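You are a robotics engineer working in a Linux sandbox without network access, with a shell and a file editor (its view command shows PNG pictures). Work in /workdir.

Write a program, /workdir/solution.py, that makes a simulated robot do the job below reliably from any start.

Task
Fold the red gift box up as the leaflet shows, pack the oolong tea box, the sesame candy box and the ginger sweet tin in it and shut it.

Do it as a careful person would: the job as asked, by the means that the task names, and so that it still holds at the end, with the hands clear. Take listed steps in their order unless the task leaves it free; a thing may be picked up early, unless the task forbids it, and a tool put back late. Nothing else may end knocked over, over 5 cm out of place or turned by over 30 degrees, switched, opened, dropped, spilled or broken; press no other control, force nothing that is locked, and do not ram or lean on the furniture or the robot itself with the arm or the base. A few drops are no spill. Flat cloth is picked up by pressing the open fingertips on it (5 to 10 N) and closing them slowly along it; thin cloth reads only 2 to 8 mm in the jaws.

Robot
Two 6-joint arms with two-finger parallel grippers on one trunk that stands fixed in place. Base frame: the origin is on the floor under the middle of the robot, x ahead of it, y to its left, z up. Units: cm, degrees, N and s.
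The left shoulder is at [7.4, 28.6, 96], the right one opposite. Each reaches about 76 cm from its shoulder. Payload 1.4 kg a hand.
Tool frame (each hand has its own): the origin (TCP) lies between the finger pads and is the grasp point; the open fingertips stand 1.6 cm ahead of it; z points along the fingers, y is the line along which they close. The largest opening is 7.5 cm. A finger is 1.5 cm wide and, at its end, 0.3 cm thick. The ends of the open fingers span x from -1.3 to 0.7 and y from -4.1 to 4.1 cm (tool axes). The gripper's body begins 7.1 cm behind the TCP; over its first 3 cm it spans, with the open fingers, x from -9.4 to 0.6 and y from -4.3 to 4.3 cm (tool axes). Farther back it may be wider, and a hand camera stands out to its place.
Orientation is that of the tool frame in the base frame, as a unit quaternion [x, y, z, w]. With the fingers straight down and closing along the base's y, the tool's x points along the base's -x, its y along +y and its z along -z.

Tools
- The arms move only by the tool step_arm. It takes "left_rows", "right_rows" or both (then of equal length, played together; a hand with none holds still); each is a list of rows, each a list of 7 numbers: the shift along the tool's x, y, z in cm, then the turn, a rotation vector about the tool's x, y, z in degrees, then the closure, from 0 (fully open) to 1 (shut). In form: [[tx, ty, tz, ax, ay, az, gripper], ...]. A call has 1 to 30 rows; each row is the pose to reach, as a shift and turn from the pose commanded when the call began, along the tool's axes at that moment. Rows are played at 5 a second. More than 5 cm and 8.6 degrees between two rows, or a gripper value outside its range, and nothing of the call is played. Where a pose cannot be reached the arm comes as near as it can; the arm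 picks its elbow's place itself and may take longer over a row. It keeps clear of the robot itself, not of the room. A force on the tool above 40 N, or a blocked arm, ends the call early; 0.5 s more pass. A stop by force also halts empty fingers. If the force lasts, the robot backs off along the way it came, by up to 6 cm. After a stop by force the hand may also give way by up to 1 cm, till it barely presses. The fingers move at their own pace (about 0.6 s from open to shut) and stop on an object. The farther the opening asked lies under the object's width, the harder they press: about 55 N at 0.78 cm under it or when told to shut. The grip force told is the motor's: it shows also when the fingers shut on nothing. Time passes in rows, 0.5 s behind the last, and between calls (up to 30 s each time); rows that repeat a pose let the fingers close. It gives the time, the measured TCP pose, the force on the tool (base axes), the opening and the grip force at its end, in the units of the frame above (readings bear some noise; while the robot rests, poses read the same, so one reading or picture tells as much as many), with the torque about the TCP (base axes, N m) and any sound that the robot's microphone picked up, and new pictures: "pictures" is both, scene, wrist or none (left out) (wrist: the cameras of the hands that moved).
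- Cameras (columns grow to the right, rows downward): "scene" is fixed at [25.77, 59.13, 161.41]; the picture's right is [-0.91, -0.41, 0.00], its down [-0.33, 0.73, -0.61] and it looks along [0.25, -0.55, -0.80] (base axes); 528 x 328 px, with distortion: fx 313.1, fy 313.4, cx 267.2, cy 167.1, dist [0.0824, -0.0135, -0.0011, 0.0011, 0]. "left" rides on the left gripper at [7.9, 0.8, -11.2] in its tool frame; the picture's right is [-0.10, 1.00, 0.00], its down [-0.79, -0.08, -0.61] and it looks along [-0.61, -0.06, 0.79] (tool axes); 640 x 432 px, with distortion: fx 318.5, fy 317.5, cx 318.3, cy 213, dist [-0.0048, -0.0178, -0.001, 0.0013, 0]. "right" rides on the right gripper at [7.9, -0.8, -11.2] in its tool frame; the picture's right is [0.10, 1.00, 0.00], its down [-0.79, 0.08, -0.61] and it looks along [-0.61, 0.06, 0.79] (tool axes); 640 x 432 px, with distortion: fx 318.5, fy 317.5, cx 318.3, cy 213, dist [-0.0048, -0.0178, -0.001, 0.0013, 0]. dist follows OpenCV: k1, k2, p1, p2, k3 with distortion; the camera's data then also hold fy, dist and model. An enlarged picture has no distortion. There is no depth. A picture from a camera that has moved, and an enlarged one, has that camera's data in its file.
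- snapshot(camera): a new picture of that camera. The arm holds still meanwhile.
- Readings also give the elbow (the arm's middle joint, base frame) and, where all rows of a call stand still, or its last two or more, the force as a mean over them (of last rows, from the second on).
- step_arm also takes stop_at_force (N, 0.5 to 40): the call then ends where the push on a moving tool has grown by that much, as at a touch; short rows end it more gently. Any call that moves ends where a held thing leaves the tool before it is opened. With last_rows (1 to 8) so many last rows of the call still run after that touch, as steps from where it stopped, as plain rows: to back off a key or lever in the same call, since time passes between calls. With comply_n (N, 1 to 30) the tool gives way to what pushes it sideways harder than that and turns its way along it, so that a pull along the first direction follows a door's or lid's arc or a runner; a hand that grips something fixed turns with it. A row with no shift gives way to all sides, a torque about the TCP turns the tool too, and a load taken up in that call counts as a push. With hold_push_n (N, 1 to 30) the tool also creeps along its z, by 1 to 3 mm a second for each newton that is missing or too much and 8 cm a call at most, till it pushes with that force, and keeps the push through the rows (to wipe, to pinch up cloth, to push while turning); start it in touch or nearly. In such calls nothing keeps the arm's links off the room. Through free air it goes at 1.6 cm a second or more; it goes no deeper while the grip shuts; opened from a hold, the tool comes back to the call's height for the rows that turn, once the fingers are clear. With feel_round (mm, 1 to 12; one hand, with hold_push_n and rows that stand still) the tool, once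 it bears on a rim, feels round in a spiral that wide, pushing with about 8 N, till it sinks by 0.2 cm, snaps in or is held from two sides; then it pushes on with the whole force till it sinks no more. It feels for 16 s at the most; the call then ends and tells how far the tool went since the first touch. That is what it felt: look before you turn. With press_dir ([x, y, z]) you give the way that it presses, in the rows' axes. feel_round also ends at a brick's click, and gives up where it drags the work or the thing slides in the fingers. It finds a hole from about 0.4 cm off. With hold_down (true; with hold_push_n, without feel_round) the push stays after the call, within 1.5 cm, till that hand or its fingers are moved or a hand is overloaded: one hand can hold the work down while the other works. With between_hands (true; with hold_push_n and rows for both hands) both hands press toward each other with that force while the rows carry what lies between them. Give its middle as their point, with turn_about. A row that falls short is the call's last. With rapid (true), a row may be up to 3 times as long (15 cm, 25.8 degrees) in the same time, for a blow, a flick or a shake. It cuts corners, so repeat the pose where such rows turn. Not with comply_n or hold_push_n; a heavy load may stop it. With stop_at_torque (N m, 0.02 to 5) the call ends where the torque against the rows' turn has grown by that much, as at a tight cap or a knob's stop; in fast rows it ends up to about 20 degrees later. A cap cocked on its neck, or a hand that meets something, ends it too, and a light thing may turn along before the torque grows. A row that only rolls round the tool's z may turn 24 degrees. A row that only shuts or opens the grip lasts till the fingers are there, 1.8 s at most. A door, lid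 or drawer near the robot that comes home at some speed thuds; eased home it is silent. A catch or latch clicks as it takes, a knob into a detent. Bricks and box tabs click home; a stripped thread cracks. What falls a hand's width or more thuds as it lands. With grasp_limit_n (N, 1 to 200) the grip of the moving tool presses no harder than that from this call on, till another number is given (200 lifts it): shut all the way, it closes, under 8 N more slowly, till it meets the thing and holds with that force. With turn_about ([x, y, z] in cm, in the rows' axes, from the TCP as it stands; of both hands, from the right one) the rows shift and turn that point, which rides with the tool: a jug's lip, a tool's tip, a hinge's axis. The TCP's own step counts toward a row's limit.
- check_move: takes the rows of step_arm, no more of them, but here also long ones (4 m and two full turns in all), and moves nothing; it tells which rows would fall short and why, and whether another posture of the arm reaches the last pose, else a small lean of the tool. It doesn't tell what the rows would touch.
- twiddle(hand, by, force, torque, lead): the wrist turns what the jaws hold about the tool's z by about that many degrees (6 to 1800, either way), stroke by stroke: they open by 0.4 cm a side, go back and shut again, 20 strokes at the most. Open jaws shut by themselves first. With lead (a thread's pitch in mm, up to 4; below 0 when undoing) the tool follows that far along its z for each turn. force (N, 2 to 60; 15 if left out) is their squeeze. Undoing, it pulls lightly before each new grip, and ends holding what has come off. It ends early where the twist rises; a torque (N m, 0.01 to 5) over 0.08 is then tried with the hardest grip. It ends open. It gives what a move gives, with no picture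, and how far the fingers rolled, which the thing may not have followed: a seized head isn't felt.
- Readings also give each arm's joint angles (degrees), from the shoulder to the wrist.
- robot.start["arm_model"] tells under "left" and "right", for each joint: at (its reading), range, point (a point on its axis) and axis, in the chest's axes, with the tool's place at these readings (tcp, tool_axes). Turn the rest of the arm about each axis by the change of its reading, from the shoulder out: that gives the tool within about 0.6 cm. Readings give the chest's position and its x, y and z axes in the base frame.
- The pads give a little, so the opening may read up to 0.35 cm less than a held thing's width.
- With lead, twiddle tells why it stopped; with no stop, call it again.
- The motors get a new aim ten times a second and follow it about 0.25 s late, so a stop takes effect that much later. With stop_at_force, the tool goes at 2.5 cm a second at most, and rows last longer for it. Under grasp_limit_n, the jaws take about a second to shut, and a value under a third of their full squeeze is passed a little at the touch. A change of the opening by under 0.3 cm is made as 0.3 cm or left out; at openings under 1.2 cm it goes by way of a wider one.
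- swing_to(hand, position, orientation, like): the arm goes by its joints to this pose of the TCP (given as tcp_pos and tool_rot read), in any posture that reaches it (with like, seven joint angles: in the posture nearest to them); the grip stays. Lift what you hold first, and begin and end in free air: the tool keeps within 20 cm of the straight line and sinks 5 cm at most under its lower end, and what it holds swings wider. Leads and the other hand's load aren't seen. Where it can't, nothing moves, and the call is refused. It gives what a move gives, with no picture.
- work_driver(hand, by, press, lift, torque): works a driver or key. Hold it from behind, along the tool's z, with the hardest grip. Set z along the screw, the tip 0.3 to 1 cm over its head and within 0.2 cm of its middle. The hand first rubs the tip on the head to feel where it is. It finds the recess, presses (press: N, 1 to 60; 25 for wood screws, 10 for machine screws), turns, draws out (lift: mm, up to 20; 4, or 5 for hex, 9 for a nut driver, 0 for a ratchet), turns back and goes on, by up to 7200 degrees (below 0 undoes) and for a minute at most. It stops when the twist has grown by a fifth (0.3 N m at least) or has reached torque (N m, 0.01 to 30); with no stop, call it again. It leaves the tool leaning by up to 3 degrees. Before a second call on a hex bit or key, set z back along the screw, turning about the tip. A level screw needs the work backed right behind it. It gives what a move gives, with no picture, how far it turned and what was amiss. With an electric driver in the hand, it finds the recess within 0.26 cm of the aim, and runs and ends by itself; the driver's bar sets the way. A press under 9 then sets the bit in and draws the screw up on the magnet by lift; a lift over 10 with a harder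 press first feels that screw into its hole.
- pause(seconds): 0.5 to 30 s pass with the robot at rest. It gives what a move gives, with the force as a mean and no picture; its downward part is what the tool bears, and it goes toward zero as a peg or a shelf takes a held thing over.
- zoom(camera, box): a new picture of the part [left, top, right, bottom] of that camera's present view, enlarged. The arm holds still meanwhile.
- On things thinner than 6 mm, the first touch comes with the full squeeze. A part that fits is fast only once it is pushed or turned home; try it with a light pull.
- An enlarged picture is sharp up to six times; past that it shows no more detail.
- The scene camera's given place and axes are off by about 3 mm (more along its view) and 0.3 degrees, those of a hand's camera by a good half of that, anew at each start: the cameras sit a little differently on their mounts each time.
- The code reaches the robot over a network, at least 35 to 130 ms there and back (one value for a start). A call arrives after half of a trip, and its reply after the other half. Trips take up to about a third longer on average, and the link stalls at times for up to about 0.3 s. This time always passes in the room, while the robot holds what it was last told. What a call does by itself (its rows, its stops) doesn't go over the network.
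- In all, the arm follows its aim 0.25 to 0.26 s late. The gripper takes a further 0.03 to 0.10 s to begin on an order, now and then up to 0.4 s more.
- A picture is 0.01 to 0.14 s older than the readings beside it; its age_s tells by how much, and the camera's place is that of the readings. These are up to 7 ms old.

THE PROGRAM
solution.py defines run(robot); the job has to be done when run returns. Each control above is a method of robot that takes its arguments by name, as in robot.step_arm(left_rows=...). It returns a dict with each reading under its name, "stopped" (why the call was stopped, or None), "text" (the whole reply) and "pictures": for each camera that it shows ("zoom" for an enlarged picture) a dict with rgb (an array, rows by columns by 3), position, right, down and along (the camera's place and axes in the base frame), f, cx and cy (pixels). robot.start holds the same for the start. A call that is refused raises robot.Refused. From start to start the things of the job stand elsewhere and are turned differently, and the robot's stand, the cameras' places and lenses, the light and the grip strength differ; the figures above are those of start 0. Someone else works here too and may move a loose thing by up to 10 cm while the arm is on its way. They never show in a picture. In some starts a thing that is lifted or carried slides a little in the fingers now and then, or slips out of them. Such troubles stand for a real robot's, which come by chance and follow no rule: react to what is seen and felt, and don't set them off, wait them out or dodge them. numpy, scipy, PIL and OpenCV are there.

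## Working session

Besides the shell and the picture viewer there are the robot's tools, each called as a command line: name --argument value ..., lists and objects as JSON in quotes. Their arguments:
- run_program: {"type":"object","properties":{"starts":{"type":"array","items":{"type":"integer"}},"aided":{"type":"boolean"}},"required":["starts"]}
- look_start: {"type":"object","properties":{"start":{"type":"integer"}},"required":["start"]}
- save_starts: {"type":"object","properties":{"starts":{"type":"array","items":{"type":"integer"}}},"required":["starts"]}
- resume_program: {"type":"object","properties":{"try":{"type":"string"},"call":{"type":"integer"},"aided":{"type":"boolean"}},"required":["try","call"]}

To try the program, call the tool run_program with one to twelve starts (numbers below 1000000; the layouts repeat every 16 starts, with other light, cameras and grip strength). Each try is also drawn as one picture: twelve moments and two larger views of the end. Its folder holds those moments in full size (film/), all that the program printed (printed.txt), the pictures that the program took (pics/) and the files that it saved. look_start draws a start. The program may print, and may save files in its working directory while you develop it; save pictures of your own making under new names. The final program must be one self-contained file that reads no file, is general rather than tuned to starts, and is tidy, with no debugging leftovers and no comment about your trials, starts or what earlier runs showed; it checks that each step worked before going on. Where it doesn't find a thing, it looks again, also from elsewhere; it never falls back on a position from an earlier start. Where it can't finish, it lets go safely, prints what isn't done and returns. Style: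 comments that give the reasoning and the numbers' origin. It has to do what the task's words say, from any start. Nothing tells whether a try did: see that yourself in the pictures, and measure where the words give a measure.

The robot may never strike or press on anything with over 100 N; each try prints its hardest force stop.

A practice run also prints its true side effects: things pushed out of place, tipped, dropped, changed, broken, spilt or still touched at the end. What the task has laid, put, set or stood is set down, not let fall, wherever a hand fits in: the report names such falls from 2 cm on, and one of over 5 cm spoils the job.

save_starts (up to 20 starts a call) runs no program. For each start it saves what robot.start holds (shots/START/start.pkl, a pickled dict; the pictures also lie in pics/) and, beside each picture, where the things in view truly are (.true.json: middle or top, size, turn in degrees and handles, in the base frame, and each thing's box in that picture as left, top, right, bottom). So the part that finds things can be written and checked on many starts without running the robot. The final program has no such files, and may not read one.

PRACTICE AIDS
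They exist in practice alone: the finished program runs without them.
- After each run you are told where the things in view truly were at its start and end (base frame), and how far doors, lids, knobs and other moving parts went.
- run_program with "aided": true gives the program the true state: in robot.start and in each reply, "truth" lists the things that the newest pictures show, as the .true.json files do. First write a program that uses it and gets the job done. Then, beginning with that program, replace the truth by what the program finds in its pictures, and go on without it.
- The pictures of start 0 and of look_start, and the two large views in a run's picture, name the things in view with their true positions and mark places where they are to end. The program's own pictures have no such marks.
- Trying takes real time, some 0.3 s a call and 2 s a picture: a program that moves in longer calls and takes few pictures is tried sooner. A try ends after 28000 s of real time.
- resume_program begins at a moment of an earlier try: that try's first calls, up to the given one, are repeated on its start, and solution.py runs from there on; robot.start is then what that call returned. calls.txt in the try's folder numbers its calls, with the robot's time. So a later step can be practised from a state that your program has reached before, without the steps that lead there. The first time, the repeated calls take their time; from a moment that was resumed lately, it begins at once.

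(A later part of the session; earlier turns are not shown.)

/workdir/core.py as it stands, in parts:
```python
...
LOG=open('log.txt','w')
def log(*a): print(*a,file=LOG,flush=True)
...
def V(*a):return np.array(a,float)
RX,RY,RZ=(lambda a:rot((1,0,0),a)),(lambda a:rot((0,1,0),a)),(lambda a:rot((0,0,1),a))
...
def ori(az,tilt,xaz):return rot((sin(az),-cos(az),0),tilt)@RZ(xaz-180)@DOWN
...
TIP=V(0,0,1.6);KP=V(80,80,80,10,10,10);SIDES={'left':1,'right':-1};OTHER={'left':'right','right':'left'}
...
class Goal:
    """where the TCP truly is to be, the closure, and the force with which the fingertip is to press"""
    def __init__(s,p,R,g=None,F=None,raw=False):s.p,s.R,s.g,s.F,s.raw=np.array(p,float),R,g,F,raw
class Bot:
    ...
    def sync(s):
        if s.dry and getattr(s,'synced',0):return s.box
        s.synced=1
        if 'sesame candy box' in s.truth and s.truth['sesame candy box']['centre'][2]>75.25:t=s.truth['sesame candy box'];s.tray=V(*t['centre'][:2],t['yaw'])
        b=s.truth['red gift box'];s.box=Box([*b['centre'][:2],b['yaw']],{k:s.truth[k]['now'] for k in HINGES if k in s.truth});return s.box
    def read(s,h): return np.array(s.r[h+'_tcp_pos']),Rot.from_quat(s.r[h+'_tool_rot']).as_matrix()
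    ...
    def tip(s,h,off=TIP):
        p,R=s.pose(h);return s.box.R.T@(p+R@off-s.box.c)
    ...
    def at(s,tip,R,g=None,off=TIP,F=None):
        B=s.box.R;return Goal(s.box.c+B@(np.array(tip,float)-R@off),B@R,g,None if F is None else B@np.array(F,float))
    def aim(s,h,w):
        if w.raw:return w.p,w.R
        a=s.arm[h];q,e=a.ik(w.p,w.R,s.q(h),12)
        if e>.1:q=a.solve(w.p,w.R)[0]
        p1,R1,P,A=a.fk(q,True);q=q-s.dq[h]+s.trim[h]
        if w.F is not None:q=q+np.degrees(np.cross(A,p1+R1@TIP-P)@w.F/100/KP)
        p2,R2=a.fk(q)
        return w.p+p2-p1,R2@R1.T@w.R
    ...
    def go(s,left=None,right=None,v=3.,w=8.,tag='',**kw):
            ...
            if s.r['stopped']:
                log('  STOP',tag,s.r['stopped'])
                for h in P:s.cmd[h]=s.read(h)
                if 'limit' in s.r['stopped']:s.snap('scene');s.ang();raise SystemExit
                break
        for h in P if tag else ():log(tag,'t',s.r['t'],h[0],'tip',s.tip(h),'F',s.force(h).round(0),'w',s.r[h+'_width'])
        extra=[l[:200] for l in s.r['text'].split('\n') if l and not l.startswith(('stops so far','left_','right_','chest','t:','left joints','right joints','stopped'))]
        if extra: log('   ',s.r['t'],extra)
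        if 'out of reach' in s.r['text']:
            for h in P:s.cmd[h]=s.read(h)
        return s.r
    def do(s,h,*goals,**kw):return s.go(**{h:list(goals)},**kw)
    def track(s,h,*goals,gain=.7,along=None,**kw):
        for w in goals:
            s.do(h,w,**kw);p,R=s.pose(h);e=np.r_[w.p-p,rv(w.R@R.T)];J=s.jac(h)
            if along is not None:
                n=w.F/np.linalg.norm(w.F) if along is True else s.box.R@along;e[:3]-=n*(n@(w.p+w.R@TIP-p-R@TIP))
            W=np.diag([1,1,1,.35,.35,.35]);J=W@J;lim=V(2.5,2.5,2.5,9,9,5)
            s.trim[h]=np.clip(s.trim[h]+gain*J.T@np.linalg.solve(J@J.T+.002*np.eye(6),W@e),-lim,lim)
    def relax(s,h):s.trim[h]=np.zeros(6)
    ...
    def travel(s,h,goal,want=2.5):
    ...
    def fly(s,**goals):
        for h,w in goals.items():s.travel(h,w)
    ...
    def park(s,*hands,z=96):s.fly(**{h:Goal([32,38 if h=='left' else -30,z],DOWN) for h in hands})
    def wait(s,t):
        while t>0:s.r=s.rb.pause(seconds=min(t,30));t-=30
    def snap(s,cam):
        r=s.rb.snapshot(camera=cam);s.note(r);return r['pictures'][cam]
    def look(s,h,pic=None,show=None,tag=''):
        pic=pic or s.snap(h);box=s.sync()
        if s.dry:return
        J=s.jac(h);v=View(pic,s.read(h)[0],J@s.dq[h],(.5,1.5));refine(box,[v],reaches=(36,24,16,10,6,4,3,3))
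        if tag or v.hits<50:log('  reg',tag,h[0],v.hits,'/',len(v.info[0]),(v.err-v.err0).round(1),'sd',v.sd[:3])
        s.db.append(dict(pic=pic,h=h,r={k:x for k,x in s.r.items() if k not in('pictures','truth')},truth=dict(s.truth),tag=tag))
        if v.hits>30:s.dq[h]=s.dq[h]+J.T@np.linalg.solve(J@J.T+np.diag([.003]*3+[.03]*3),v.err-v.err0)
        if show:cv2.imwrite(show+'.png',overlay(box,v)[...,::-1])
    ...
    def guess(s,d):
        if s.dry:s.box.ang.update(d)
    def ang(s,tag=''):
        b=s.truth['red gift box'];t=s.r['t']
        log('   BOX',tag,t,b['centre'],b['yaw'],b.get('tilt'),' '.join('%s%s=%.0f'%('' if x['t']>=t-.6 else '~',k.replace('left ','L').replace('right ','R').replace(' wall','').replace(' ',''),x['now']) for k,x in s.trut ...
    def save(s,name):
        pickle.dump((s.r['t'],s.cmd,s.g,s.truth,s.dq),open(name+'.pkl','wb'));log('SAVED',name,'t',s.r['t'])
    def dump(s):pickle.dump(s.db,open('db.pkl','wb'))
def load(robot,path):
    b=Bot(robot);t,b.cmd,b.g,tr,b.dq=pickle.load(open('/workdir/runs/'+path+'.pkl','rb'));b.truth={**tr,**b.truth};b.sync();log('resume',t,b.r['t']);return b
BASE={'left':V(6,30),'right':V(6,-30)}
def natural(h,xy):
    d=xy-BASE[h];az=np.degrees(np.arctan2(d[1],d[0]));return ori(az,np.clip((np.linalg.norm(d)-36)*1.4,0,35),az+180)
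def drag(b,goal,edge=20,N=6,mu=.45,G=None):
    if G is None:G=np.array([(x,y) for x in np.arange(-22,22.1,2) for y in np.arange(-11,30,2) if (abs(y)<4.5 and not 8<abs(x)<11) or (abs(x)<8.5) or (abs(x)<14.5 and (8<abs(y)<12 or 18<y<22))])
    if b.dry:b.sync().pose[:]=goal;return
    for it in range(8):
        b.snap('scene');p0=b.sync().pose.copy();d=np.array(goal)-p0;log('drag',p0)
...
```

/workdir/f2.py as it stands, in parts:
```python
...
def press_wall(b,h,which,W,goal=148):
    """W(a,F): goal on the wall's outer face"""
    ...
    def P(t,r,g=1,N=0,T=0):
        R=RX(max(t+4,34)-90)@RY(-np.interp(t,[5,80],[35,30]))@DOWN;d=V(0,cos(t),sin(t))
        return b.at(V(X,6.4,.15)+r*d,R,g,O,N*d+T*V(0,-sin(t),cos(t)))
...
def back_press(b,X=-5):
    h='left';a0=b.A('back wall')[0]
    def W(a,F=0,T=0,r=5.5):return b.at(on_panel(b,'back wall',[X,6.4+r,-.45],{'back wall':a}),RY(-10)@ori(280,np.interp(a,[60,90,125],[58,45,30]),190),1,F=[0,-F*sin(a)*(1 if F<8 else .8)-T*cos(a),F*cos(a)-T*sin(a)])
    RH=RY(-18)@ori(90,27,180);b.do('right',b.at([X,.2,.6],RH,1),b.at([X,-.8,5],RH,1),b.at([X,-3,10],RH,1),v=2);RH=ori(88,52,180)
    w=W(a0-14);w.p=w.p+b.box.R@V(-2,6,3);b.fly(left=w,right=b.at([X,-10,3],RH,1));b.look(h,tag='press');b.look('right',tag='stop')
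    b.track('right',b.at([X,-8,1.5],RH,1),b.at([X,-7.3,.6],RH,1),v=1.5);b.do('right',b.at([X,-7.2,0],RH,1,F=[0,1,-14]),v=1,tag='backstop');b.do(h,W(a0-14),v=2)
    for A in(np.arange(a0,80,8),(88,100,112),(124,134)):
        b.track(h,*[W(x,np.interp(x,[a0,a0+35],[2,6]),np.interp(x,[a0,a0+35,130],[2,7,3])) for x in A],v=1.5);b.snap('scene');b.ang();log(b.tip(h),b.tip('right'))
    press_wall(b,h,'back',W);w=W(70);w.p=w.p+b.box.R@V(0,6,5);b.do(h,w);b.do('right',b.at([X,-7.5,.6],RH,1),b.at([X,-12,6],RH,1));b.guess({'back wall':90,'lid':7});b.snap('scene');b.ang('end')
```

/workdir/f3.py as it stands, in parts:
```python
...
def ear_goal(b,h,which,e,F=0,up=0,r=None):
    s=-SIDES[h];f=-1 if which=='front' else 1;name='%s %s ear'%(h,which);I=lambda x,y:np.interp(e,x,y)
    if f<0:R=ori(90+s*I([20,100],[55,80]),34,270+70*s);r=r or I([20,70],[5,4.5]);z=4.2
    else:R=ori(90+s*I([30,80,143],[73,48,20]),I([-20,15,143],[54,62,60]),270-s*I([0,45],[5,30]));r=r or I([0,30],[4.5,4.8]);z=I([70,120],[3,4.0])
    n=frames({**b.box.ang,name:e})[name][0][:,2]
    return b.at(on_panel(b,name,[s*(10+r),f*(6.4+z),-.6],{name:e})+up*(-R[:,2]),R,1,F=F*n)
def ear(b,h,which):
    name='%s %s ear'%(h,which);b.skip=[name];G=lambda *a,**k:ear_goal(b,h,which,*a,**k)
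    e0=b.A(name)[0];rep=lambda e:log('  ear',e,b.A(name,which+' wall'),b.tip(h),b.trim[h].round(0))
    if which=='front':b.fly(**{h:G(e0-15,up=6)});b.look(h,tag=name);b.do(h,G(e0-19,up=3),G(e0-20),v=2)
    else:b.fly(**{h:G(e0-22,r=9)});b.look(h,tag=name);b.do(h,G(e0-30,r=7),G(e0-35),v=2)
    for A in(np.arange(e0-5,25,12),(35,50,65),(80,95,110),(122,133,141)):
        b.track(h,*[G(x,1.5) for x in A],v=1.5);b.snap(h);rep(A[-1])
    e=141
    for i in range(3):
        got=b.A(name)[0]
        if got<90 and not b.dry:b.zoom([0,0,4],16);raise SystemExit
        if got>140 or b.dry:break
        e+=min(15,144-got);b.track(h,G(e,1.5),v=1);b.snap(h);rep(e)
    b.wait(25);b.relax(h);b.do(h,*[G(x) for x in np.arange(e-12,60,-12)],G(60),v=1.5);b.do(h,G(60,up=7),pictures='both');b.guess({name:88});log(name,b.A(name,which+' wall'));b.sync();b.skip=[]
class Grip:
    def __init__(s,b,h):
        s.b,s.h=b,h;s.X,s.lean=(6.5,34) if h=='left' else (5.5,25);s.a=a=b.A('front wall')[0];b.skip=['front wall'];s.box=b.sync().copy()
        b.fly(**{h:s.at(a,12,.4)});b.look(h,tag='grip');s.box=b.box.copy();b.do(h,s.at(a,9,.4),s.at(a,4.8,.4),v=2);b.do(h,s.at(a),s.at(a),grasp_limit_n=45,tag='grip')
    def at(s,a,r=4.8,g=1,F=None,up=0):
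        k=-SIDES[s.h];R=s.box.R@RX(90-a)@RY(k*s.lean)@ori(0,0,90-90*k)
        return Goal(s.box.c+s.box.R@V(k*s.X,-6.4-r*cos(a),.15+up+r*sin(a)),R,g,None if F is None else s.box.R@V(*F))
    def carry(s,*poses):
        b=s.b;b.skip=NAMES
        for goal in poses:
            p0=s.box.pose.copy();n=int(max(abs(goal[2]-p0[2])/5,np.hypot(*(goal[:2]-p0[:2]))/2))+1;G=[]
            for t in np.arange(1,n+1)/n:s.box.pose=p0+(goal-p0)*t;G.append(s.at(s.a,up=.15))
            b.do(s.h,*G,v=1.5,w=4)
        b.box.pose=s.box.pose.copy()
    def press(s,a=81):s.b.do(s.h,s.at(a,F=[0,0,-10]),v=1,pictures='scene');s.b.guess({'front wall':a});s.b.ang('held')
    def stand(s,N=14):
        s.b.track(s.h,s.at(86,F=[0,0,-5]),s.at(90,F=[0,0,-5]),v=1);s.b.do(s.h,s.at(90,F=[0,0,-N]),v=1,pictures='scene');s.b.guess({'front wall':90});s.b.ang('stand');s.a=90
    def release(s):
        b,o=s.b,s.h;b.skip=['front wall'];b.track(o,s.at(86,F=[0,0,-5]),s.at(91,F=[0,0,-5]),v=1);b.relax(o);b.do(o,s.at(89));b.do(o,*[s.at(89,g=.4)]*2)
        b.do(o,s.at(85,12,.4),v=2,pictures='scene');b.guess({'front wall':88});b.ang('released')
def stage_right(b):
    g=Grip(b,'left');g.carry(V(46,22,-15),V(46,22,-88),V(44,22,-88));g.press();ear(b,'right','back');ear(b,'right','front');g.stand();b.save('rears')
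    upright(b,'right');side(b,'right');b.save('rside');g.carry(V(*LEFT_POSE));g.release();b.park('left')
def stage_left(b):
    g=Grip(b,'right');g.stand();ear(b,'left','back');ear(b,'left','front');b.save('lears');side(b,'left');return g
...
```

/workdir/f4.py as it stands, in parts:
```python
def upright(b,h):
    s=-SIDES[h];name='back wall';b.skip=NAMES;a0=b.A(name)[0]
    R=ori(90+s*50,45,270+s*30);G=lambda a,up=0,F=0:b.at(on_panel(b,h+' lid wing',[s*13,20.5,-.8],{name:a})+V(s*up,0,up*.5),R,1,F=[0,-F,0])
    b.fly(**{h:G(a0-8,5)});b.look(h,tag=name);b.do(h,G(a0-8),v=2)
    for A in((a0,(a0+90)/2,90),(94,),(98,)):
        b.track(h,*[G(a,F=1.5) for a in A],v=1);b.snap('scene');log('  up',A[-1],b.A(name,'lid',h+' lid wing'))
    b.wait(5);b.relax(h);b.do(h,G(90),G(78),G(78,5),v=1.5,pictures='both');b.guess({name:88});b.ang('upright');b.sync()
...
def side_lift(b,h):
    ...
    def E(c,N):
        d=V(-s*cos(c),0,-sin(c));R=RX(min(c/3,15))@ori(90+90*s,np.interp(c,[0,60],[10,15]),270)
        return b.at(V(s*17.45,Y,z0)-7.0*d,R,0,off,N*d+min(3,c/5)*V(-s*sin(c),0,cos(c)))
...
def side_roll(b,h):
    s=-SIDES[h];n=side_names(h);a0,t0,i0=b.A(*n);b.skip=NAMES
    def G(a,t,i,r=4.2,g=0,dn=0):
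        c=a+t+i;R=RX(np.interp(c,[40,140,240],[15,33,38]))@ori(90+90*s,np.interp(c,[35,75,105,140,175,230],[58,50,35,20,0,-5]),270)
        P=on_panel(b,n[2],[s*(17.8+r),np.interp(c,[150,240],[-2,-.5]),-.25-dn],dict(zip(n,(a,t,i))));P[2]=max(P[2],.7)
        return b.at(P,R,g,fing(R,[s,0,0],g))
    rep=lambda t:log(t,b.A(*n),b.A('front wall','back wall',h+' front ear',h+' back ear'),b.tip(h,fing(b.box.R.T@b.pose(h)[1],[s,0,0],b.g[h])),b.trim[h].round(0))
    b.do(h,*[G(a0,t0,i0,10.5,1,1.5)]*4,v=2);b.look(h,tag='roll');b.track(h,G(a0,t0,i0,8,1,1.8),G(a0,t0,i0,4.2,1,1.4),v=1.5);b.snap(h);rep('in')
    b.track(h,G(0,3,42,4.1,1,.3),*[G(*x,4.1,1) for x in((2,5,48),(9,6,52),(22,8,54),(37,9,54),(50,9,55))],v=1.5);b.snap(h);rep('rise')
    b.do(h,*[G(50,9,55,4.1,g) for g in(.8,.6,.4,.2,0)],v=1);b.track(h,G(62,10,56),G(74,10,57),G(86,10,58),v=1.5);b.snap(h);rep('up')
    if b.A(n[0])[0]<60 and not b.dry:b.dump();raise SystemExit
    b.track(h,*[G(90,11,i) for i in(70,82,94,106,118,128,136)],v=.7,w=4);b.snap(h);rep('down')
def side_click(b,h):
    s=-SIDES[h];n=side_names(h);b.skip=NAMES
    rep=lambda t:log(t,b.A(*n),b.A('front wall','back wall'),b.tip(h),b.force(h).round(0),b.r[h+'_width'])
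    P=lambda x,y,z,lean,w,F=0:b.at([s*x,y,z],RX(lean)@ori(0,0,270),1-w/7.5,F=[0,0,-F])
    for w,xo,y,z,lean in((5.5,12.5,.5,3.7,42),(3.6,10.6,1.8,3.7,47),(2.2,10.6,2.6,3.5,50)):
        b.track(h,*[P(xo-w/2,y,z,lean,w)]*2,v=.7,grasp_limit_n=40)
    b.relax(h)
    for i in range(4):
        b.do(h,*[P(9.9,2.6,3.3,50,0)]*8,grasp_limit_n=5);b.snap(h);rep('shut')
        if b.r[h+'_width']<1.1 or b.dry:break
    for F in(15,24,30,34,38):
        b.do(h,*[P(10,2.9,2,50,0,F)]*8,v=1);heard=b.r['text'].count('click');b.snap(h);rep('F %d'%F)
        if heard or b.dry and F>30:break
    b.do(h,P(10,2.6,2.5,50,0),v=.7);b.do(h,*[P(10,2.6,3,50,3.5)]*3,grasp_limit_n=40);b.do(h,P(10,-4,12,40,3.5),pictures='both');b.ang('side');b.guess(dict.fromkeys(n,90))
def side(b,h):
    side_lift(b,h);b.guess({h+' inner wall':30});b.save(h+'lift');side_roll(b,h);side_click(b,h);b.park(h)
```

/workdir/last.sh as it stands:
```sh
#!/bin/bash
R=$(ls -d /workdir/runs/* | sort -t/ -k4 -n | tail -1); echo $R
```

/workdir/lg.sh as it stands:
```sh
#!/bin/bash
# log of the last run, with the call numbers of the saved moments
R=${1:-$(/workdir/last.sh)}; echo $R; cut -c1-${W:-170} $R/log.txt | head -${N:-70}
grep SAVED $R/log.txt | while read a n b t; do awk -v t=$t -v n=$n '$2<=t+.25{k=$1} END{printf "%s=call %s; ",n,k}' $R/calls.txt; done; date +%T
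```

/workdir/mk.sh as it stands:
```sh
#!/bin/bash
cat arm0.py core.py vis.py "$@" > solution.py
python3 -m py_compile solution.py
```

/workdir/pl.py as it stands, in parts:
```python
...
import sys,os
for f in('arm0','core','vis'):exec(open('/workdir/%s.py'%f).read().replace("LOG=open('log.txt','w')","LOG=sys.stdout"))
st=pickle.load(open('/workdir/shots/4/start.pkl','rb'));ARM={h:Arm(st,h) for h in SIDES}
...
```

```bash
cd /workdir; P=runs/059_start15/pics; ls $P/*.png | tail -7 | xargs -n1 basename | tr '\n' ' '; python3 - <<'E'
import cv2,glob,numpy as np
a=sorted(glob.glob('runs/059_start15/pics/*right.png'))[-3:-1];b=['runs/058_start15/pics/380_right.png','runs/058_start15/pics/382_right.png']
ims=[cv2.resize(cv2.imread(f)[100:432,160:460],None,fx=1.4,fy=1.4,interpolation=cv2.INTER_CUBIC) for f in a+b]
cv2.imwrite('v.png',np.uint8(255*(np.hstack(ims[1:])/255.)**.6))
E
```

```text
348_right.png 350_right.png 352_right.png 355_right.png 357_right.png 359_right.png 361_scene.png 
```

View /workdir/v.png

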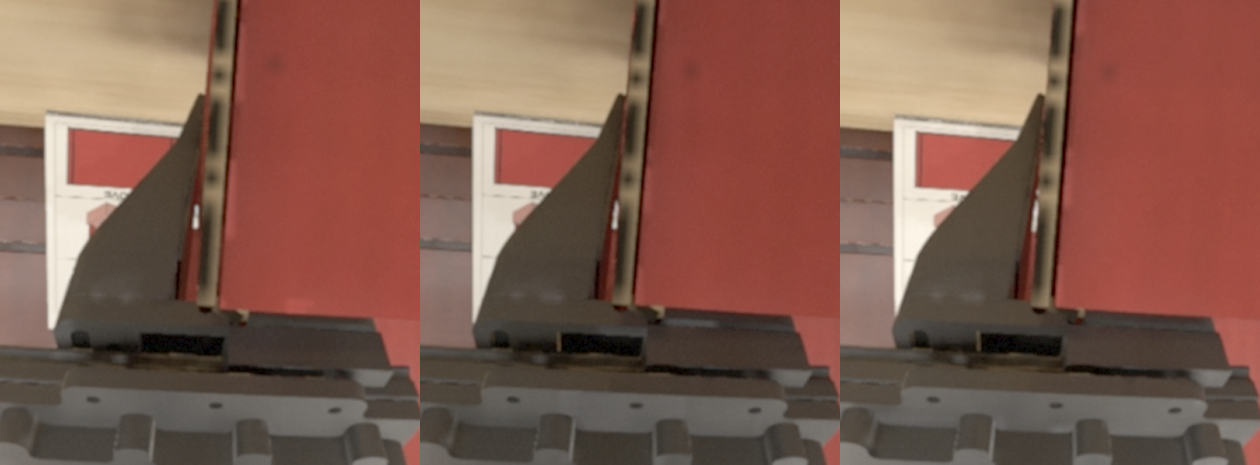

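```bash
cd /workdir; python3 - <<'E'
s=open('core.py').read()
s=s.replace("s.p,s.R,s.g,s.F,s.raw=np.array(p,float),R,g,F,raw","s.p,s.R,s.g,s.F,s.raw=np.array(p,float),R,g,F,raw;s.on=TIP")
s=s.replace("np.cross(A,p1+R1@TIP-P)@w.F","np.cross(A,p1+R1@w.on-P)@w.F")
open('core.py','w').write(s)
s=open('f4.py').read()
i=s.index("    P=lambda x,y,z,lean,w,F=0");j=s.index("    b.do(h,P(10,2.6,2.5,50,0),v=.7)")
s=s[:i]+'''    def P(x,y,z,lean,w,F=0):
        g=b.at([s*x,y,z],RX(lean)@ori(0,0,270),1-w/7.5,F=[0,0,-F]);g.on=V(.6,0,-6);return g
    for w,xo,y,z,lean in((5.5,12.5,.5,3.7,42),(3.6,10.6,1.8,3.7,47),(2.2,10.6,2.6,3.5,50)):
        b.track(h,*[P(xo-w/2,y,z,lean,w)]*2,v=.7,grasp_limit_n=40)
    b.relax(h)
    for i in range(4):
        b.do(h,*[P(9.9,2.6,3.3,50,0)]*8,grasp_limit_n=9);b.snap(h);rep('shut')
        if b.r[h+'_width']<1.1 or b.dry:break
    for F,w in((15,0),(22,0),(22,1.25),(22,1.25),(27,1.25),(31,1.25),(35,1.25)):
        b.do(h,*[P(9.9,2.6,2,50,w,F)]*8,v=1);heard=b.r['text'].count('click');b.snap(h);rep('F %d'%F)
        if heard or b.dry and F>30:break
'''+s[j:]
open('f4.py','w').write(s)
E
sed -n 283,300p runs/059_start15/calls.txt | tr '\n' ';'
```

```text
283 473.4 s step_arm;284 474.5 s step_arm;285 475.4 s step_arm;286 476.4 s step_arm;287 476.4 s snapshot;288 477.7 s step_arm;289 478.7 s step_arm;290 479.6 s step_arm;291 480.6 s step_arm;292 481.6 s step_arm;293 482.7 s step_arm;294 483.7 s step_arm;295 483.8 s snapshot;296 484.9 s step_arm;297 485.7 s step_arm;298 486.8 s step_arm;299 487.6 s step_arm;300 489.1 s step_arm;
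```

```bash
cd /workdir; python3 - <<'E'
s=open('core.py').read()
s=s.replace("        if 'out of reach' in s.r['text']:\n            for h in P:s.cmd[h]=s.read(h)\n","        if 'out of reach' in s.r['text']:\n            for h in P:s.cmd[h]=s.read(h)\n        pickle.dump((s.r['t'],s.cmd,s.g,s.truth,s.dq,s.trim),STATES);STATES.flush()\n")
s=s.replace("LOG=open('log.txt','w')","STATES=open('states.pkl','wb');LOG=open('log.txt','w')")
s=s.replace("def load(robot,path):\n    b=Bot(robot);","""def load(robot,path):
    b=Bot(robot)
    if '/' not in path:
        f=open('/workdir/runs/'+path+'/states.pkl','rb')
        while f.peek(1):
            x=pickle.load(f)
            if x[0]<b.r['t']+.05:t,b.cmd,b.g,tr,b.dq,b.trim=x
        b.truth={**tr,**b.truth};b.sync();log('resume',t,b.r['t']);return b
    """)
open('core.py','w').write(s)
s=open('pl.py').read()
s=s.replace('''"LOG=open('log.txt','w')","LOG=sys.stdout"''','''"STATES=open('states.pkl','wb');LOG=open('log.txt','w')","LOG=sys.stdout"''')
open('pl.py','w').write(s)
E
cat > e18.py <<'E'
def run(robot):
    b=load(robot,'059_start15/rightlift');side_roll(b,'right');b.save('down');side_click(b,'right');b.save('side')
E
./mk.sh f1.py f2.py f3.py f4.py e18.py; FROM=059_start15/rightlift python3 fake.py 15
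```

```text
 dry run ok
```

resume_program --try "059_start15" --call 270 --aided true

```text
start 15: the program ran to its end; ended at 522 s after 54 calls; force stops 0; side effects: gift box front is still touched; picture: runs/060_start15/film.png
truly, at the start (base frame, cm): red gift box middle [48.7, 10.7, 74.1], turned 4.0 degrees; oolong tea box middle [50.7, -26.3, 75.5], turned 30.0 degrees; red gift box inside top [48.7, 11.1, 74.3], turned 4.0 degrees; sesame candy box middle [46.9, -19.7, 75.3], turned 30.0 degrees; ginger sweet tin middle [43.0, -12.9, 75.3], turned 30.0 degrees; red gift box left wall top middle [31.3, 9.5, 74.1], turned to 0.0 degrees (shut 90.0, open 0.0); red gift box left outer wall middle [35.0, 9.7, 74.1], turned to 0.0 degrees (shut 90.0, open 0.0); red gift box left inner wall middle [27.6, 9.2, 74.1], turned to 0.0 degrees (shut 90.0, open 0.0); red gift box left back ear middle [35.2, 19.4, 74.1], turned to 0.0 degrees (shut 90.0, open 0.0); red gift box left front ear middle [36.6, 0.1, 74.1], turned to -0.0 degrees (shut 90.0, open 0.0); red gift box left lid wing middle [35.6, 29.3, 74.1], turned to 0.0 degrees (shut 90.0, open 0.0); red gift box back wall middle [48.0, 20.5, 74.1], turned to -0.0 degrees (shut 90.0, open 0.0); red gift box front wall middle [49.4, 1.0, 74.1], turned to 0.0 degrees (shut 90.0, open 0.0); red gift box lid middle [47.3, 30.1, 74.1], turned to 0.0 degrees (shut 90.0, open 0.0); red gift box right outer wall middle [62.4, 11.7, 74.1], turned to 0.0 degrees (shut 90.0, open 0.0); red gift box right back ear middle [60.9, 21.3, 74.1], turned to 0.0 degrees (shut 90.0, open 0.0)
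truly, at the end (base frame, cm): red gift box middle [44.7, 22.9, 74.2], turned -86.0 degrees; oolong tea box middle [50.7, -26.3, 75.5], turned 30.0 degrees; red gift box inside top [45.1, 22.9, 74.4], turned -86.0 degrees; sesame candy box middle [46.9, -19.7, 75.3], turned 30.0 degrees; ginger sweet tin middle [43.0, -12.9, 75.3], turned 30.0 degrees; red gift box right inner wall middle [45.4, 11.7, 81.1], turned to 78.7 degrees (shut 90.0, open 0.0); red gift box left front ear middle [36.5, 35.2, 77.4], turned to -19.5 degrees (shut 90.0, open 0.0); red gift box front wall middle [38.3, 22.5, 77.6], turned to 89.7 degrees (shut 90.0, open 0.0); red gift box right front ear middle [41.8, 12.6, 77.6], turned to 87.3 degrees (shut 90.0, open 0.0); red gift box right wall top middle [45.6, 8.4, 80.0], turned to 37.1 degrees (shut 90.0, open 0.0); red gift box right outer wall middle [45.5, 10.5, 77.0], turned to 51.8 degrees (shut 90.0, open 0.0); red gift box left outer wall middle [43.8, 36.6, 74.2], turned to 0.4 degrees (shut 90.0, open 0.0); red gift box right back ear middle [49.1, 13.0, 77.8], turned to 86.2 degrees (shut 90.0, open 0.0); red gift box right lid wing middle [51.6, 11.7, 87.4], turned to 0.7 degrees (shut 90.0, open 0.0); red gift box left wall top middle [43.6, 40.4, 74.2], turned to -0.0 degrees (shut 90.0, open 0.0); red gift box back wall middle [51.4, 23.4, 77.6], turned to 85.0 degrees (shut 90.0, open 0.0)
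truly, parts that move: red gift box left wall top turns from 90 (shut) to 0 (open) degrees: 0 at the start, 0 to 0 on the way, -0 at the end; red gift box left outer wall turns from 90 (shut) to 0 (open) degrees: 0 at the start, 0 to 0.6 on the way, 0.4 at the end; red gift box left inner wall turns from 90 (shut) to 0 (open) degrees: 0 at the start, 0 to 0 on the way, -0 at the end; red gift box left back ear turns from 90 (shut) to 0 (open) degrees: 0 at the start, -13.1 to 0 on the way, -13.1 at the end; red gift box left front ear turns from 90 (shut) to 0 (open) degrees: -0 at the start, -19.6 to -0 on the way, -19.5 at the end; red gift box left lid wing turns from 90 (shut) to 0 (open) degrees: 0 at the start, 0 to 0 on the way, 0 at the end; red gift box back wall turns from 90 (shut) to 0 (open) degrees: -0 at the start, -0 to 92.8 on the way, 85 at the end; red gift box front wall turns from 90 (shut) to 0 (open) degrees: 0 at the start, 0 to 92.1 on the way, 89.7 at the end
```

```bash
cd /workdir; W=150 N=140 ./lg.sh | grep -v "  reg"
```

```text
/workdir/runs/060_start15
resume 460.3 460.3
in [0, 0, 34] [90, 84, 87, 86] [22.26 -2.11  1.15] [ 0.  0. -0. -0.  0.  0.]
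rise [47, 10, 59] [90, 84, 87, 86] [13.5  -2.04 10.  ] [ 1. -0. -1. -0. -1.  0.]
up [88, 9, 61] [90, 84, 90, 89] [ 6.45 -2.01 10.36] [-0.  1. -1.  0.  1.  0.]
down [90, 10, 137] [90, 85, 90, 90] [ 7.06 -0.49  4.11] [-1.  0.  1.  4.  1. -1.]
SAVED down t 483.0
  STOP  stopped in row 2 (right hand): the held thing left the tool; the commanded pose is now the measured one
shut [90, 40, 129] [90, 86] [9.49 2.84 3.84] [-0.  1.  3.] 1.78
shut [90, 49, 125] [90, 86] [9.69 2.82 3.76] [1. 1. 1.] 1.25
shut [90, 55, 123] [90, 86] [9.85 2.78 3.68] [ 2. -2.  0.] 0.98
F 15 [90, 63, 116] [90, 86] [9.81 2.55 3.13] [ 1. -2. 18.] 0.91
F 22 [90, 70, 110] [90, 86] [9.94 2.3  2.68] [-2. -1. 24.] 0.91
F 22 [90, 70, 109] [89, 86] [9.84 2.41 2.68] [ 0. -3. 25.] 1.22
F 22 [90, 70, 109] [89, 86] [9.84 2.42 2.68] [ 1. -2. 24.] 1.22
F 27 [90, 70, 109] [89, 86] [10.    2.21  1.99] [ 0. -2. 28.] 1.2
F 31 [90, 70, 109] [89, 86] [10.    2.12  1.9 ] [-0. -2. 32.] 1.2
  STOP  stopped in row 10 (right hand): the arm was blocked; the commanded pose is now the measured one
F 35 [90, 65, 111] [89, 86] [9.49 2.89 3.61] [ 5. -2.  2.] 1.22
   BOX side 522.2 [44.7, 22.9, 74.2] -86.0 0 ~Lbackear=-13 Lfrontear=-20 back=85 front=90 ~lid=12 Router=52 Rbackear=86 ~tuckflap=3 Rfrontear=87 Rwall
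SAVED side t 522.2
down=call 295; side=call 324; 16:38:40
```

```bash
cd /workdir
python3 - <<'E'
s=open('f2.py').read()
s=s.replace("press_wall(b,h,'back',W);","press_wall(b,h,'back',W,154);").replace("b.guess({'back wall':90,'lid':7})","b.guess({'back wall':92,'lid':11,'left back ear':-26,'right back ear':-26})")
open('f2.py','w').write(s)
s=open('f3.py').read()
s=s.replace("z=I([70,120],[3,4.0])","z=I([10,70,120],[2.8,3.7,4.0])").replace("    upright(b,'right');side(b,'right')","    side(b,'right')")
open('f3.py','w').write(s)
s=open('f4.py').read()
s=s.replace("b.save(h+'lift');side_roll","b.save(h+'lift');h=='right' and upright(b,h);side_roll").replace("R=RX(min(c/3,15))@","R=RX(min(c/2,24))@")
s=s.replace("b.do(h,*[G(a0,t0,i0,10.5,1,1.5)]*4,v=2);","b.travel(h,G(a0,t0,i0,10.5,1,1.5));")
s=s.replace("((15,0),(22,0),(22,1.25),(22,1.25),(27,1.25),(31,1.25),(35,1.25))","((15,0),(22,0),(27,0),(27,1.25),(31,1.25),(35,1.25))")
open('f4.py','w').write(s)
E
cat > e19.py <<'E'
def run(robot):
    b=load(robot,'047_start15/turned');back_press(b);b.park('right');b.save('back')
    stage_right(b);b.save('moved');g=stage_left(b);b.save('lside');g.release();b.park('right');b.snap('scene');b.ang('end');b.save('boxed');b.dump()
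E
sed -i "s/b.ang('side');b.guess(dict.fromkeys(n,90))/b.ang('side');b.guess(dict.fromkeys(n,90))\n    if not heard and not b.dry:raise SystemExit/" f4.py
./mk.sh f1.py f2.py f3.py f4.py e19.py; FROM=047_start15/turned python3 fake.py 15; grep travel /tmp/fk/log.txt
```

```text
call 1 ['right'] elbow 59 lim 44 arms 17.6 body 4.2 -2.8 front wall/21 RH=RY(-18)@ori(90,27,180);b.do('right',b.at([X,.2,.6],RH,1),b.at([X,-.
call 22 ['left'] elbow 42 lim 1 arms 28.8 body 8.4 8.7 tuck flap/0 b.fly(**{h:s.at(a,12,.4)});b.look(h,tag='grip');s.box=b.box.copy();b.d
call 130 ['left'] elbow 99 lim 54 arms 40.1 body 10.3 -0.5 tuck flap/30 b,o=s.b,s.h;b.skip=['front wall'];b.track(o,s.at(86,F=[0,0,-5]),s.at(9
call 140 ['left'] elbow 60 lim 1 arms 20.9 body 15.2 4.8 left lid wing/6 else:b.fly(**{h:G(e0-22,r=9)});b.look(h,tag=name);b.do(h,G(e0-30,r=7),
 dry run ok
```

resume_program --try "047_start15" --call 121 --aided true

```text
start 15: the program ran to its end; ended at 338 s after 83 calls; force stops 0; side effects: gift box front is still touched; picture: runs/061_start15/film.png
truly, at the start (base frame, cm): red gift box middle [48.7, 10.7, 74.1], turned 4.0 degrees; oolong tea box middle [50.7, -26.3, 75.5], turned 30.0 degrees; red gift box inside top [48.7, 11.1, 74.3], turned 4.0 degrees; sesame candy box middle [46.9, -19.7, 75.3], turned 30.0 degrees; ginger sweet tin middle [43.0, -12.9, 75.3], turned 30.0 degrees; red gift box left wall top middle [31.3, 9.5, 74.1], turned to 0.0 degrees (shut 90.0, open 0.0); red gift box left outer wall middle [35.0, 9.7, 74.1], turned to 0.0 degrees (shut 90.0, open 0.0); red gift box left inner wall middle [27.6, 9.2, 74.1], turned to 0.0 degrees (shut 90.0, open 0.0); red gift box left back ear middle [35.2, 19.4,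 74.1], turned to 0.0 degrees (shut 90.0, open 0.0); red gift box left front ear middle [36.6, 0.1, 74.1], turned to -0.0 degrees (shut 90.0, open 0.0); red gift box left lid wing middle [35.6, 29.3, 74.1], turned to 0.0 degrees (shut 90.0, open 0.0); red gift box back wall middle [48.0, 20.5, 74.1], turned to -0.0 degrees (shut 90.0, open 0.0); red gift box front wall middle [49.4, 1.0, 74.1], turned to 0.0 degrees (shut 90.0, open 0.0); red gift box lid middle [47.3, 30.1, 74.1], turned to 0.0 degrees (shut 90.0, open 0.0); red gift box right outer wall middle [62.4, 11.7, 74.1], turned to 0.0 degrees (shut 90.0, open 0.0); red gift box right back ear middle [60.9, 21.3, 74.1], turned to 0.0 degrees (shut 90.0, open 0.0)
truly, at the end (base frame, cm): red gift box middle [44.3, 22.2, 74.2], turned -87.0 degrees; oolong tea box middle [50.7, -26.3, 75.5], turned 30.0 degrees; red gift box inside top [44.7, 22.3, 74.3], turned -87.0 degrees; sesame candy box middle [46.9, -19.7, 75.3], turned 30.0 degrees; ginger sweet tin middle [43.0, -12.9, 75.3], turned 30.0 degrees; red gift box right back ear middle [49.3, 10.5, 77.5], turned to 47.5 degrees (shut 90.0, open 0.0); red gift box left front ear middle [35.9, 34.6, 77.2], turned to -19.5 degrees (shut 90.0, open 0.0); red gift box front wall middle [37.4, 21.9, 77.5], turned to 80.7 degrees (shut 90.0, open 0.0); red gift box right outer wall middle [44.9, 8.5, 74.2], turned to -0.0 degrees (shut 90.0, open 0.0); red gift box back wall middle [50.9, 22.5, 77.6], turned to 86.7 degrees (shut 90.0, open 0.0); red gift box right lid wing middle [50.7, 10.8, 87.2], turned to 0.0 degrees (shut 90.0, open 0.0); red gift box left outer wall middle [43.7, 36.0, 74.2], turned to 0.4 degrees (shut 90.0, open 0.0); red gift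 box right front ear middle [37.0, 9.2, 77.2], turned to -19.6 degrees (shut 90.0, open 0.0); red gift box lid middle [50.2, 22.5, 87.1], turned to 11.5 degrees (shut 90.0, open 0.0); red gift box right wall top middle [45.1, 4.8, 74.2], turned to 0.0 degrees (shut 90.0, open 0.0); red gift box left wall top middle [43.5, 39.7, 74.2], turned to -0.0 degrees (shut 90.0, open 0.0)
truly, parts that move: red gift box left wall top turns from 90 (shut) to 0 (open) degrees: 0 at the start, 0 to 0 on the way, -0 at the end; red gift box left outer wall turns from 90 (shut) to 0 (open) degrees: 0 at the start, 0 to 1.8 on the way, 0.4 at the end; red gift box left inner wall turns from 90 (shut) to 0 (open) degrees: 0 at the start, 0 to 0 on the way, -0 at the end; red gift box left back ear turns from 90 (shut) to 0 (open) degrees: 0 at the start, -38.3 to 0 on the way, -19.5 at the end; red gift box left front ear turns from 90 (shut) to 0 (open) degrees: -0 at the start, -38.3 to -0 on the way, -19.5 at the end; red gift box left lid wing turns from 90 (shut) to 0 (open) degrees: 0 at the start, 0 to 0 on the way, 0 at the end; red gift box back wall turns from 90 (shut) to 0 (open) degrees: -0 at the start, -0 to 150.4 on the way, 86.7 at the end; red gift box front wall turns from 90 (shut) to 0 (open) degrees: 0 at the start, 0 to 149.4 on the way, 80.7 at the end
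```

```bash
cd /workdir; W=150 N=160 ./lg.sh | grep -v "  reg" | tail -n +8
```

```text
[-5.01  5.48  5.07] [-5.25 -7.47 -0.  ]
   BOX  232.8 [45.7, 14.1, 75.1] 6.0 8 Lfrontear=-20 back=125 front=84 lid=11 tuckflap=3 Rfrontear=-20
[-5.03  3.39  4.54] [-5.25 -7.47 -0.  ]
  press 17 [141, -9, -9] [-6.41  3.03  2.36] [-1.  7. 12.]
  press 19 [143, -15, -15] [-6.41  2.92  2.21] [ 1.  6. 12.]
  press 21 [145, -19, -19] [-6.4   2.88  2.12] [ 0.  7. 13.]
  press 23 [146, -22, -22] [-6.43  2.83  2.08] [ 0.  8. 15.]
  press 25 [147, -25, -25] [-6.42  2.8   2.01] [ 0.  9. 16.]
  press 27 [148, -28, -28] [-6.44  2.75  1.95] [ 2.  7. 16.]
  press 29 [148, -29, -29] [-6.45  2.75  1.89] [ 2. 10. 17.]
  held [150, -38, -38]
  free [93, -20, -20]
   BOX end 288.1 [45.4, 14.6, 74.1] 9.0 0 Lbackear=-20 Lfrontear=-20 back=92 front=84 lid=11 Rbackear=-20 tuckflap=3 Rfrontear=-20
SAVED back t 291.8
grip t 306.5 l tip [-5.61 -6.8   3.94] F [-1.  1.  2.] w 0.24
   BOX held 318.0 [44.4, 22.2, 74.2] -87.0 0 Lbackear=-20 Lfrontear=-20 back=89 front=81 lid=11 ~Rbackear=-20 tuckflap=3 Rfrontear=-20
  ear 23 [20, 90] [14.45  5.47  3.47] [-0. -1.  0. -0.  1.  0.]
  ear 65 [37, 93] [12.86  4.01  4.85] [ 1. -1.  1.  1. -1. -0.]
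  ear 110 [48, 87] [8.67 0.56 3.69] [-0. -0.  0.  1. -0. -0.]
  ear 141 [48, 87] [6.68 3.14 4.3 ] [ 0.  0.  0.  2.  0. -0.]
back=call 173; 17:56:31
```

```bash
cd /workdir
python3 - <<'E'
s=open('f3.py').read()
s=s.replace("r=r or I([0,30],[4.5,4.8]);z=I([10,70,120],[2.8,3.7,4.0])","r=r or I([0,35,90,125],[4.6,4.9,3.6,4.4]);z=I([70,120],[3,4.0])")
i=s.index("def ear(b,h,which)");j=s.index("class Grip")
s=s[:i]+'''def ear(b,h,which):
    name='%s %s ear'%(h,which);b.skip=[name];G=lambda *a,**k:ear_goal(b,h,which,*a,**k)
    rep=lambda e:log('  ear',e,b.A(name,which+' wall'),b.tip(h),b.trim[h].round(0))
    for attempt in range(3):
        e0=b.A(name)[0]
        if which=='front':b.fly(**{h:G(e0-15,up=6)});b.look(h,tag=name);b.do(h,G(e0-19,up=3),G(e0-20),v=2)
        else:b.fly(**{h:G(e0-18,r=8.5)});b.look(h,tag=name);b.do(h,G(e0-24,r=7),G(e0-28),v=2)
        E=np.arange(141,e0-8,-11)[::-1]
        for A in np.array_split(E,4):
            b.track(h,*[G(x,2) for x in A],v=1.5);b.snap(h);rep(A[-1])
        e=141
        for i in range(3):
            got=b.A(name)[0]
            if got>140 or got<100 or b.dry:break
            e+=min(15,144-got);b.track(h,G(e,2),v=1);b.snap(h);rep(e)
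        if got>100 or b.dry:break
        b.relax(h);b.do(h,G(e,up=8),pictures='both');b.sync()
    else:raise SystemExit
    b.wait(25);b.relax(h);b.do(h,*[G(x) for x in np.arange(e-12,60,-12)],G(60),v=1.5);b.do(h,G(60,up=7),pictures='both');b.guess({name:88});log(name,b.A(name,which+' wall'));b.sync();b.skip=[]
'''+s[j:]
open('f3.py','w').write(s)
E
cat > e19.py <<'E'
def run(robot):
    b=load(robot,'061_start15/back')
    stage_right(b);b.save('moved');g=stage_left(b);b.save('lside');g.release();b.park('right');b.snap('scene');b.ang('end');b.save('boxed');b.dump()
E
./mk.sh f1.py f2.py f3.py f4.py e19.py; FROM=061_start15/back python3 fake.py 15; grep travel /tmp/fk/log.txt
```

```text
call 1 ['left'] elbow 44 lim 1 arms 26.8 body 8.0 8.7 tuck flap/0 b.fly(**{h:s.at(a,12,.4)});b.look(h,tag='grip');s.box=b.box.copy();b.d
call 123 ['left'] elbow 67 lim 1 arms 20.6 body 15.1 4.6 left lid wing/6 else:b.fly(**{h:G(e0-18,r=8.5)});b.look(h,tag=name);b.do(h,G(e0-24,r=7
 dry run ok
```

resume_program --try "061_start15" --call 173 --aided true

```text
start 15: the program ran to its end; ended at 483 s after 120 calls; force stops 0; side effects: gift box front is still touched; gift box right inner is still touched; picture: runs/062_start15/film.png
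truly, at the start (base frame, cm): red gift box middle [48.7, 10.7, 74.1], turned 4.0 degrees; oolong tea box middle [50.7, -26.3, 75.5], turned 30.0 degrees; red gift box inside top [48.7, 11.1, 74.3], turned 4.0 degrees; sesame candy box middle [46.9, -19.7, 75.3], turned 30.0 degrees; ginger sweet tin middle [43.0, -12.9, 75.3], turned 30.0 degrees; red gift box left wall top middle [31.3, 9.5, 74.1], turned to 0.0 degrees (shut 90.0, open 0.0); red gift box left outer wall middle [35.0, 9.7, 74.1], turned to 0.0 degrees (shut 90.0, open 0.0); red gift box left inner wall middle [27.6, 9.2, 74.1], turned to 0.0 degrees (shut 90.0, open 0.0); red gift box left back ear middle [35.2, 19.4, 74.1], turned to 0.0 degrees (shut 90.0, open 0.0); red gift box left front ear middle [36.6, 0.1, 74.1], turned to -0.0 degrees (shut 90.0, open 0.0); red gift box left lid wing middle [35.6, 29.3, 74.1], turned to 0.0 degrees (shut 90.0, open 0.0); red gift box back wall middle [48.0, 20.5, 74.1], turned to -0.0 degrees (shut 90.0, open 0.0); red gift box front wall middle [49.4, 1.0, 74.1], turned to 0.0 degrees (shut 90.0, open 0.0); red gift box lid middle [47.3, 30.1, 74.1], turned to 0.0 degrees (shut 90.0, open 0.0); red gift box right outer wall middle [62.4, 11.7, 74.1], turned to 0.0 degrees (shut 90.0, open 0.0); red gift box right back ear middle [60.9, 21.3, 74.1], turned to 0.0 degrees (shut 90.0, open 0.0)
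truly, at the end (base frame, cm): red gift box middle [44.9, 25.5, 74.2], turned -83.0 degrees; oolong tea box middle [50.7, -26.2, 75.5], turned 30.0 degrees; sesame candy box middle [46.9, -19.6, 75.3], turned 30.0 degrees; ginger sweet tin middle [43.3, -11.1, 75.3], turned 35.0 degrees; red gift box right inner wall middle [46.9, 9.0, 82.5], turned to 29.5 degrees (shut 90.0, open 0.0); red gift box left front ear middle [36.1, 37.3, 77.4], turned to -19.5 degrees (shut 90.0, open 0.0); red gift box right wall top middle [46.8, 10.1, 79.1], turned to 1.5 degrees (shut 90.0, open 0.0); red gift box front wall middle [38.6, 24.8, 77.5], turned to 89.8 degrees (shut 90.0, open 0.0); red gift box right front ear middle [42.6, 15.0, 77.4], turned to 86.3 degrees (shut 90.0, open 0.0); red gift box right outer wall middle [46.5, 12.8, 76.5], turned to 43.5 degrees (shut 90.0, open 0.0); red gift box right back ear middle [50.6, 15.9, 78.0], turned to 85.6 degrees (shut 90.0, open 0.0); red gift box left outer wall middle [43.3, 39.2, 74.2], turned to 0.2 degrees (shut 90.0, open 0.0); red gift box right lid wing middle [54.7, 14.9, 87.1], turned to 6.4 degrees (shut 90.0, open 0.0); red gift box left wall top middle [42.9, 42.9, 74.2], turned to -0.0 degrees (shut 90.0, open 0.0); red gift box back wall middle [52.1, 26.4, 77.5], turned to 75.7 degrees (shut 90.0, open 0.0); red gift box left back ear middle [51.5, 39.1, 77.1], turned to -19.2 degrees (shut 90.0, open 0.0)
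truly, parts that move: red gift box left wall top turns from 90 (shut) to 0 (open) degrees: 0 at the start, 0 to 0 on the way, -0 at the end; red gift box left outer wall turns from 90 (shut) to 0 (open) degrees: 0 at the start, 0 to 1 on the way, 0.2 at the end; red gift box left inner wall turns from 90 (shut) to 0 (open) degrees: 0 at the start, 0 to 0 on the way, -0 at the end; red gift box left back ear turns from 90 (shut) to 0 (open) degrees: 0 at the start, -38.3 to 0 on the way, -19.2 at the end; red gift box left front ear turns from 90 (shut) to 0 (open) degrees: -0 at the start, -19.6 to -0 on the way, -19.5 at the end; red gift box left lid wing turns from 90 (shut) to 0 (open) degrees: 0 at the start, 0 to 0 on the way, 0 at the end; red gift box back wall turns from 90 (shut) to 0 (open) degrees: -0 at the start, -0 to 150.4 on the way, 75.7 at the end; red gift box front wall turns from 90 (shut) to 0 (open) degrees: 0 at the start, 0 to 92.1 on the way, 89.8 at the end
```

```bash
cd /workdir; W=150 N=160 ./lg.sh | grep -v "  reg"
```

```text
/workdir/runs/062_start15
resume 291.8 291.8
grip t 306.5 l tip [-5.64 -6.71  3.82] F [-0.  1.  1.] w 0.24
   BOX held 318.0 [44.1, 22.3, 74.2] -88.0 0 Lbackear=-20 Lfrontear=-20 back=89 front=81 lid=11 ~Rbackear=-20 tuckflap=3 Rfrontear=-20
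  ear 9 [14, 89] [14.48  6.18  3.32] [-1. -1. -0. -2.  1.  0.]
  ear 53 [30, 91] [13.79  4.36  3.5 ] [ 1. -1.  1.  0.  0.  0.]
  ear 97 [100, 86] [10.03  1.48  2.89] [-0. -0.  0.  1.  1. -0.]
  ear 141 [137, 79] [7.06 3.37 4.61] [ 0.  1.  0.  1.  0. -1.]
  ear 148 [143, 79] [6.7  3.73 4.12] [ 0.  0.  0.  1. -0. -0.]
right back ear [86, 79]
  ear 9 [18, 81] [14.64 -6.71  4.59] [ 0.  1. -0.  2. -1.  0.]
  ear 53 [56, 81] [12.95 -4.03  4.99] [-0.  1. -0.  2.  1.  0.]
  ear 97 [96, 81] [10.15 -2.79  4.75] [-1.  1. -0.  1.  1. -0.]
  ear 141 [138, 81] [ 6.95 -4.01  4.53] [-0. -0.  0. -1.  1. -0.]
  ear 147 [143, 81] [ 6.52 -4.19  4.36] [-0. -0.  0. -1.  1. -0.]
right front ear [86, 81]
   BOX stand 422.4 [44.2, 22.4, 74.2] -87.0 0 ~Lbackear=-20 Lfrontear=-20 back=79 front=90 ~lid=12 Rbackear=86 ~tuckflap=3 Rfrontear=86
SAVED rears t 422.4
pushed [0, 0, 0] [24.69 -1.96  0.23] [ 9. -1.  3.] [0. 0. 0. 0. 0. 0.]
30 [0, 14, 14] [23.65 -1.84  3.71] [6. 5. 2.] [ 0.2 -0.   0.3  0.4 -0.2  0.3]
45 [0, 15, 32] [22.37 -1.89  5.58] [4. 5. 3.] [ 0.1 -0.5  1.3 -0.2 -0.7  0.6]
58 [0, 11, 51] [20.97 -1.93  6.54] [ 6. -1.  6.] [ 0.  -0.7  0.7  0.7 -1.7  0.7]
set [0, 0, 28] [28.78 -2.2   4.39] [ 2. -4.  0.] [0. 0. 0. 0. 0. 0.]
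SAVED rightlift t 449.5
  up 90 [92, 12, 1]
  up 94 [92, 12, 6]
  up 98 [92, 12, 13]
   BOX upright 466.0 [44.3, 22.9, 74.2] -86.0 0 Lbackear=-20 Lfrontear=-20 back=88 front=90 lid=13 Rbackear=86 ~tuckflap=3 ~Rfrontear=86 ~Rinner=28
in [0, 0, 28] [90, 88, 86, 86] [22.39 -1.6   1.62] [ 0.  1. -0.  0.  0.  0.]
rise [43, 8, 45] [90, 88, 86, 85] [15.15 -2.07  9.22] [ 1. -1. -1. -2. -1.  1.]
  STOP  stopped in row 3 (right hand): the arm was blocked; the commanded pose is now the measured one
up [44, 2, 30] [90, 76, 86, 86] [ 6.9  -1.27 10.58] [ 2.  1. -2. -7. -8.  3.]
rears=call 241; rightlift=call 263; 18:09:38
```

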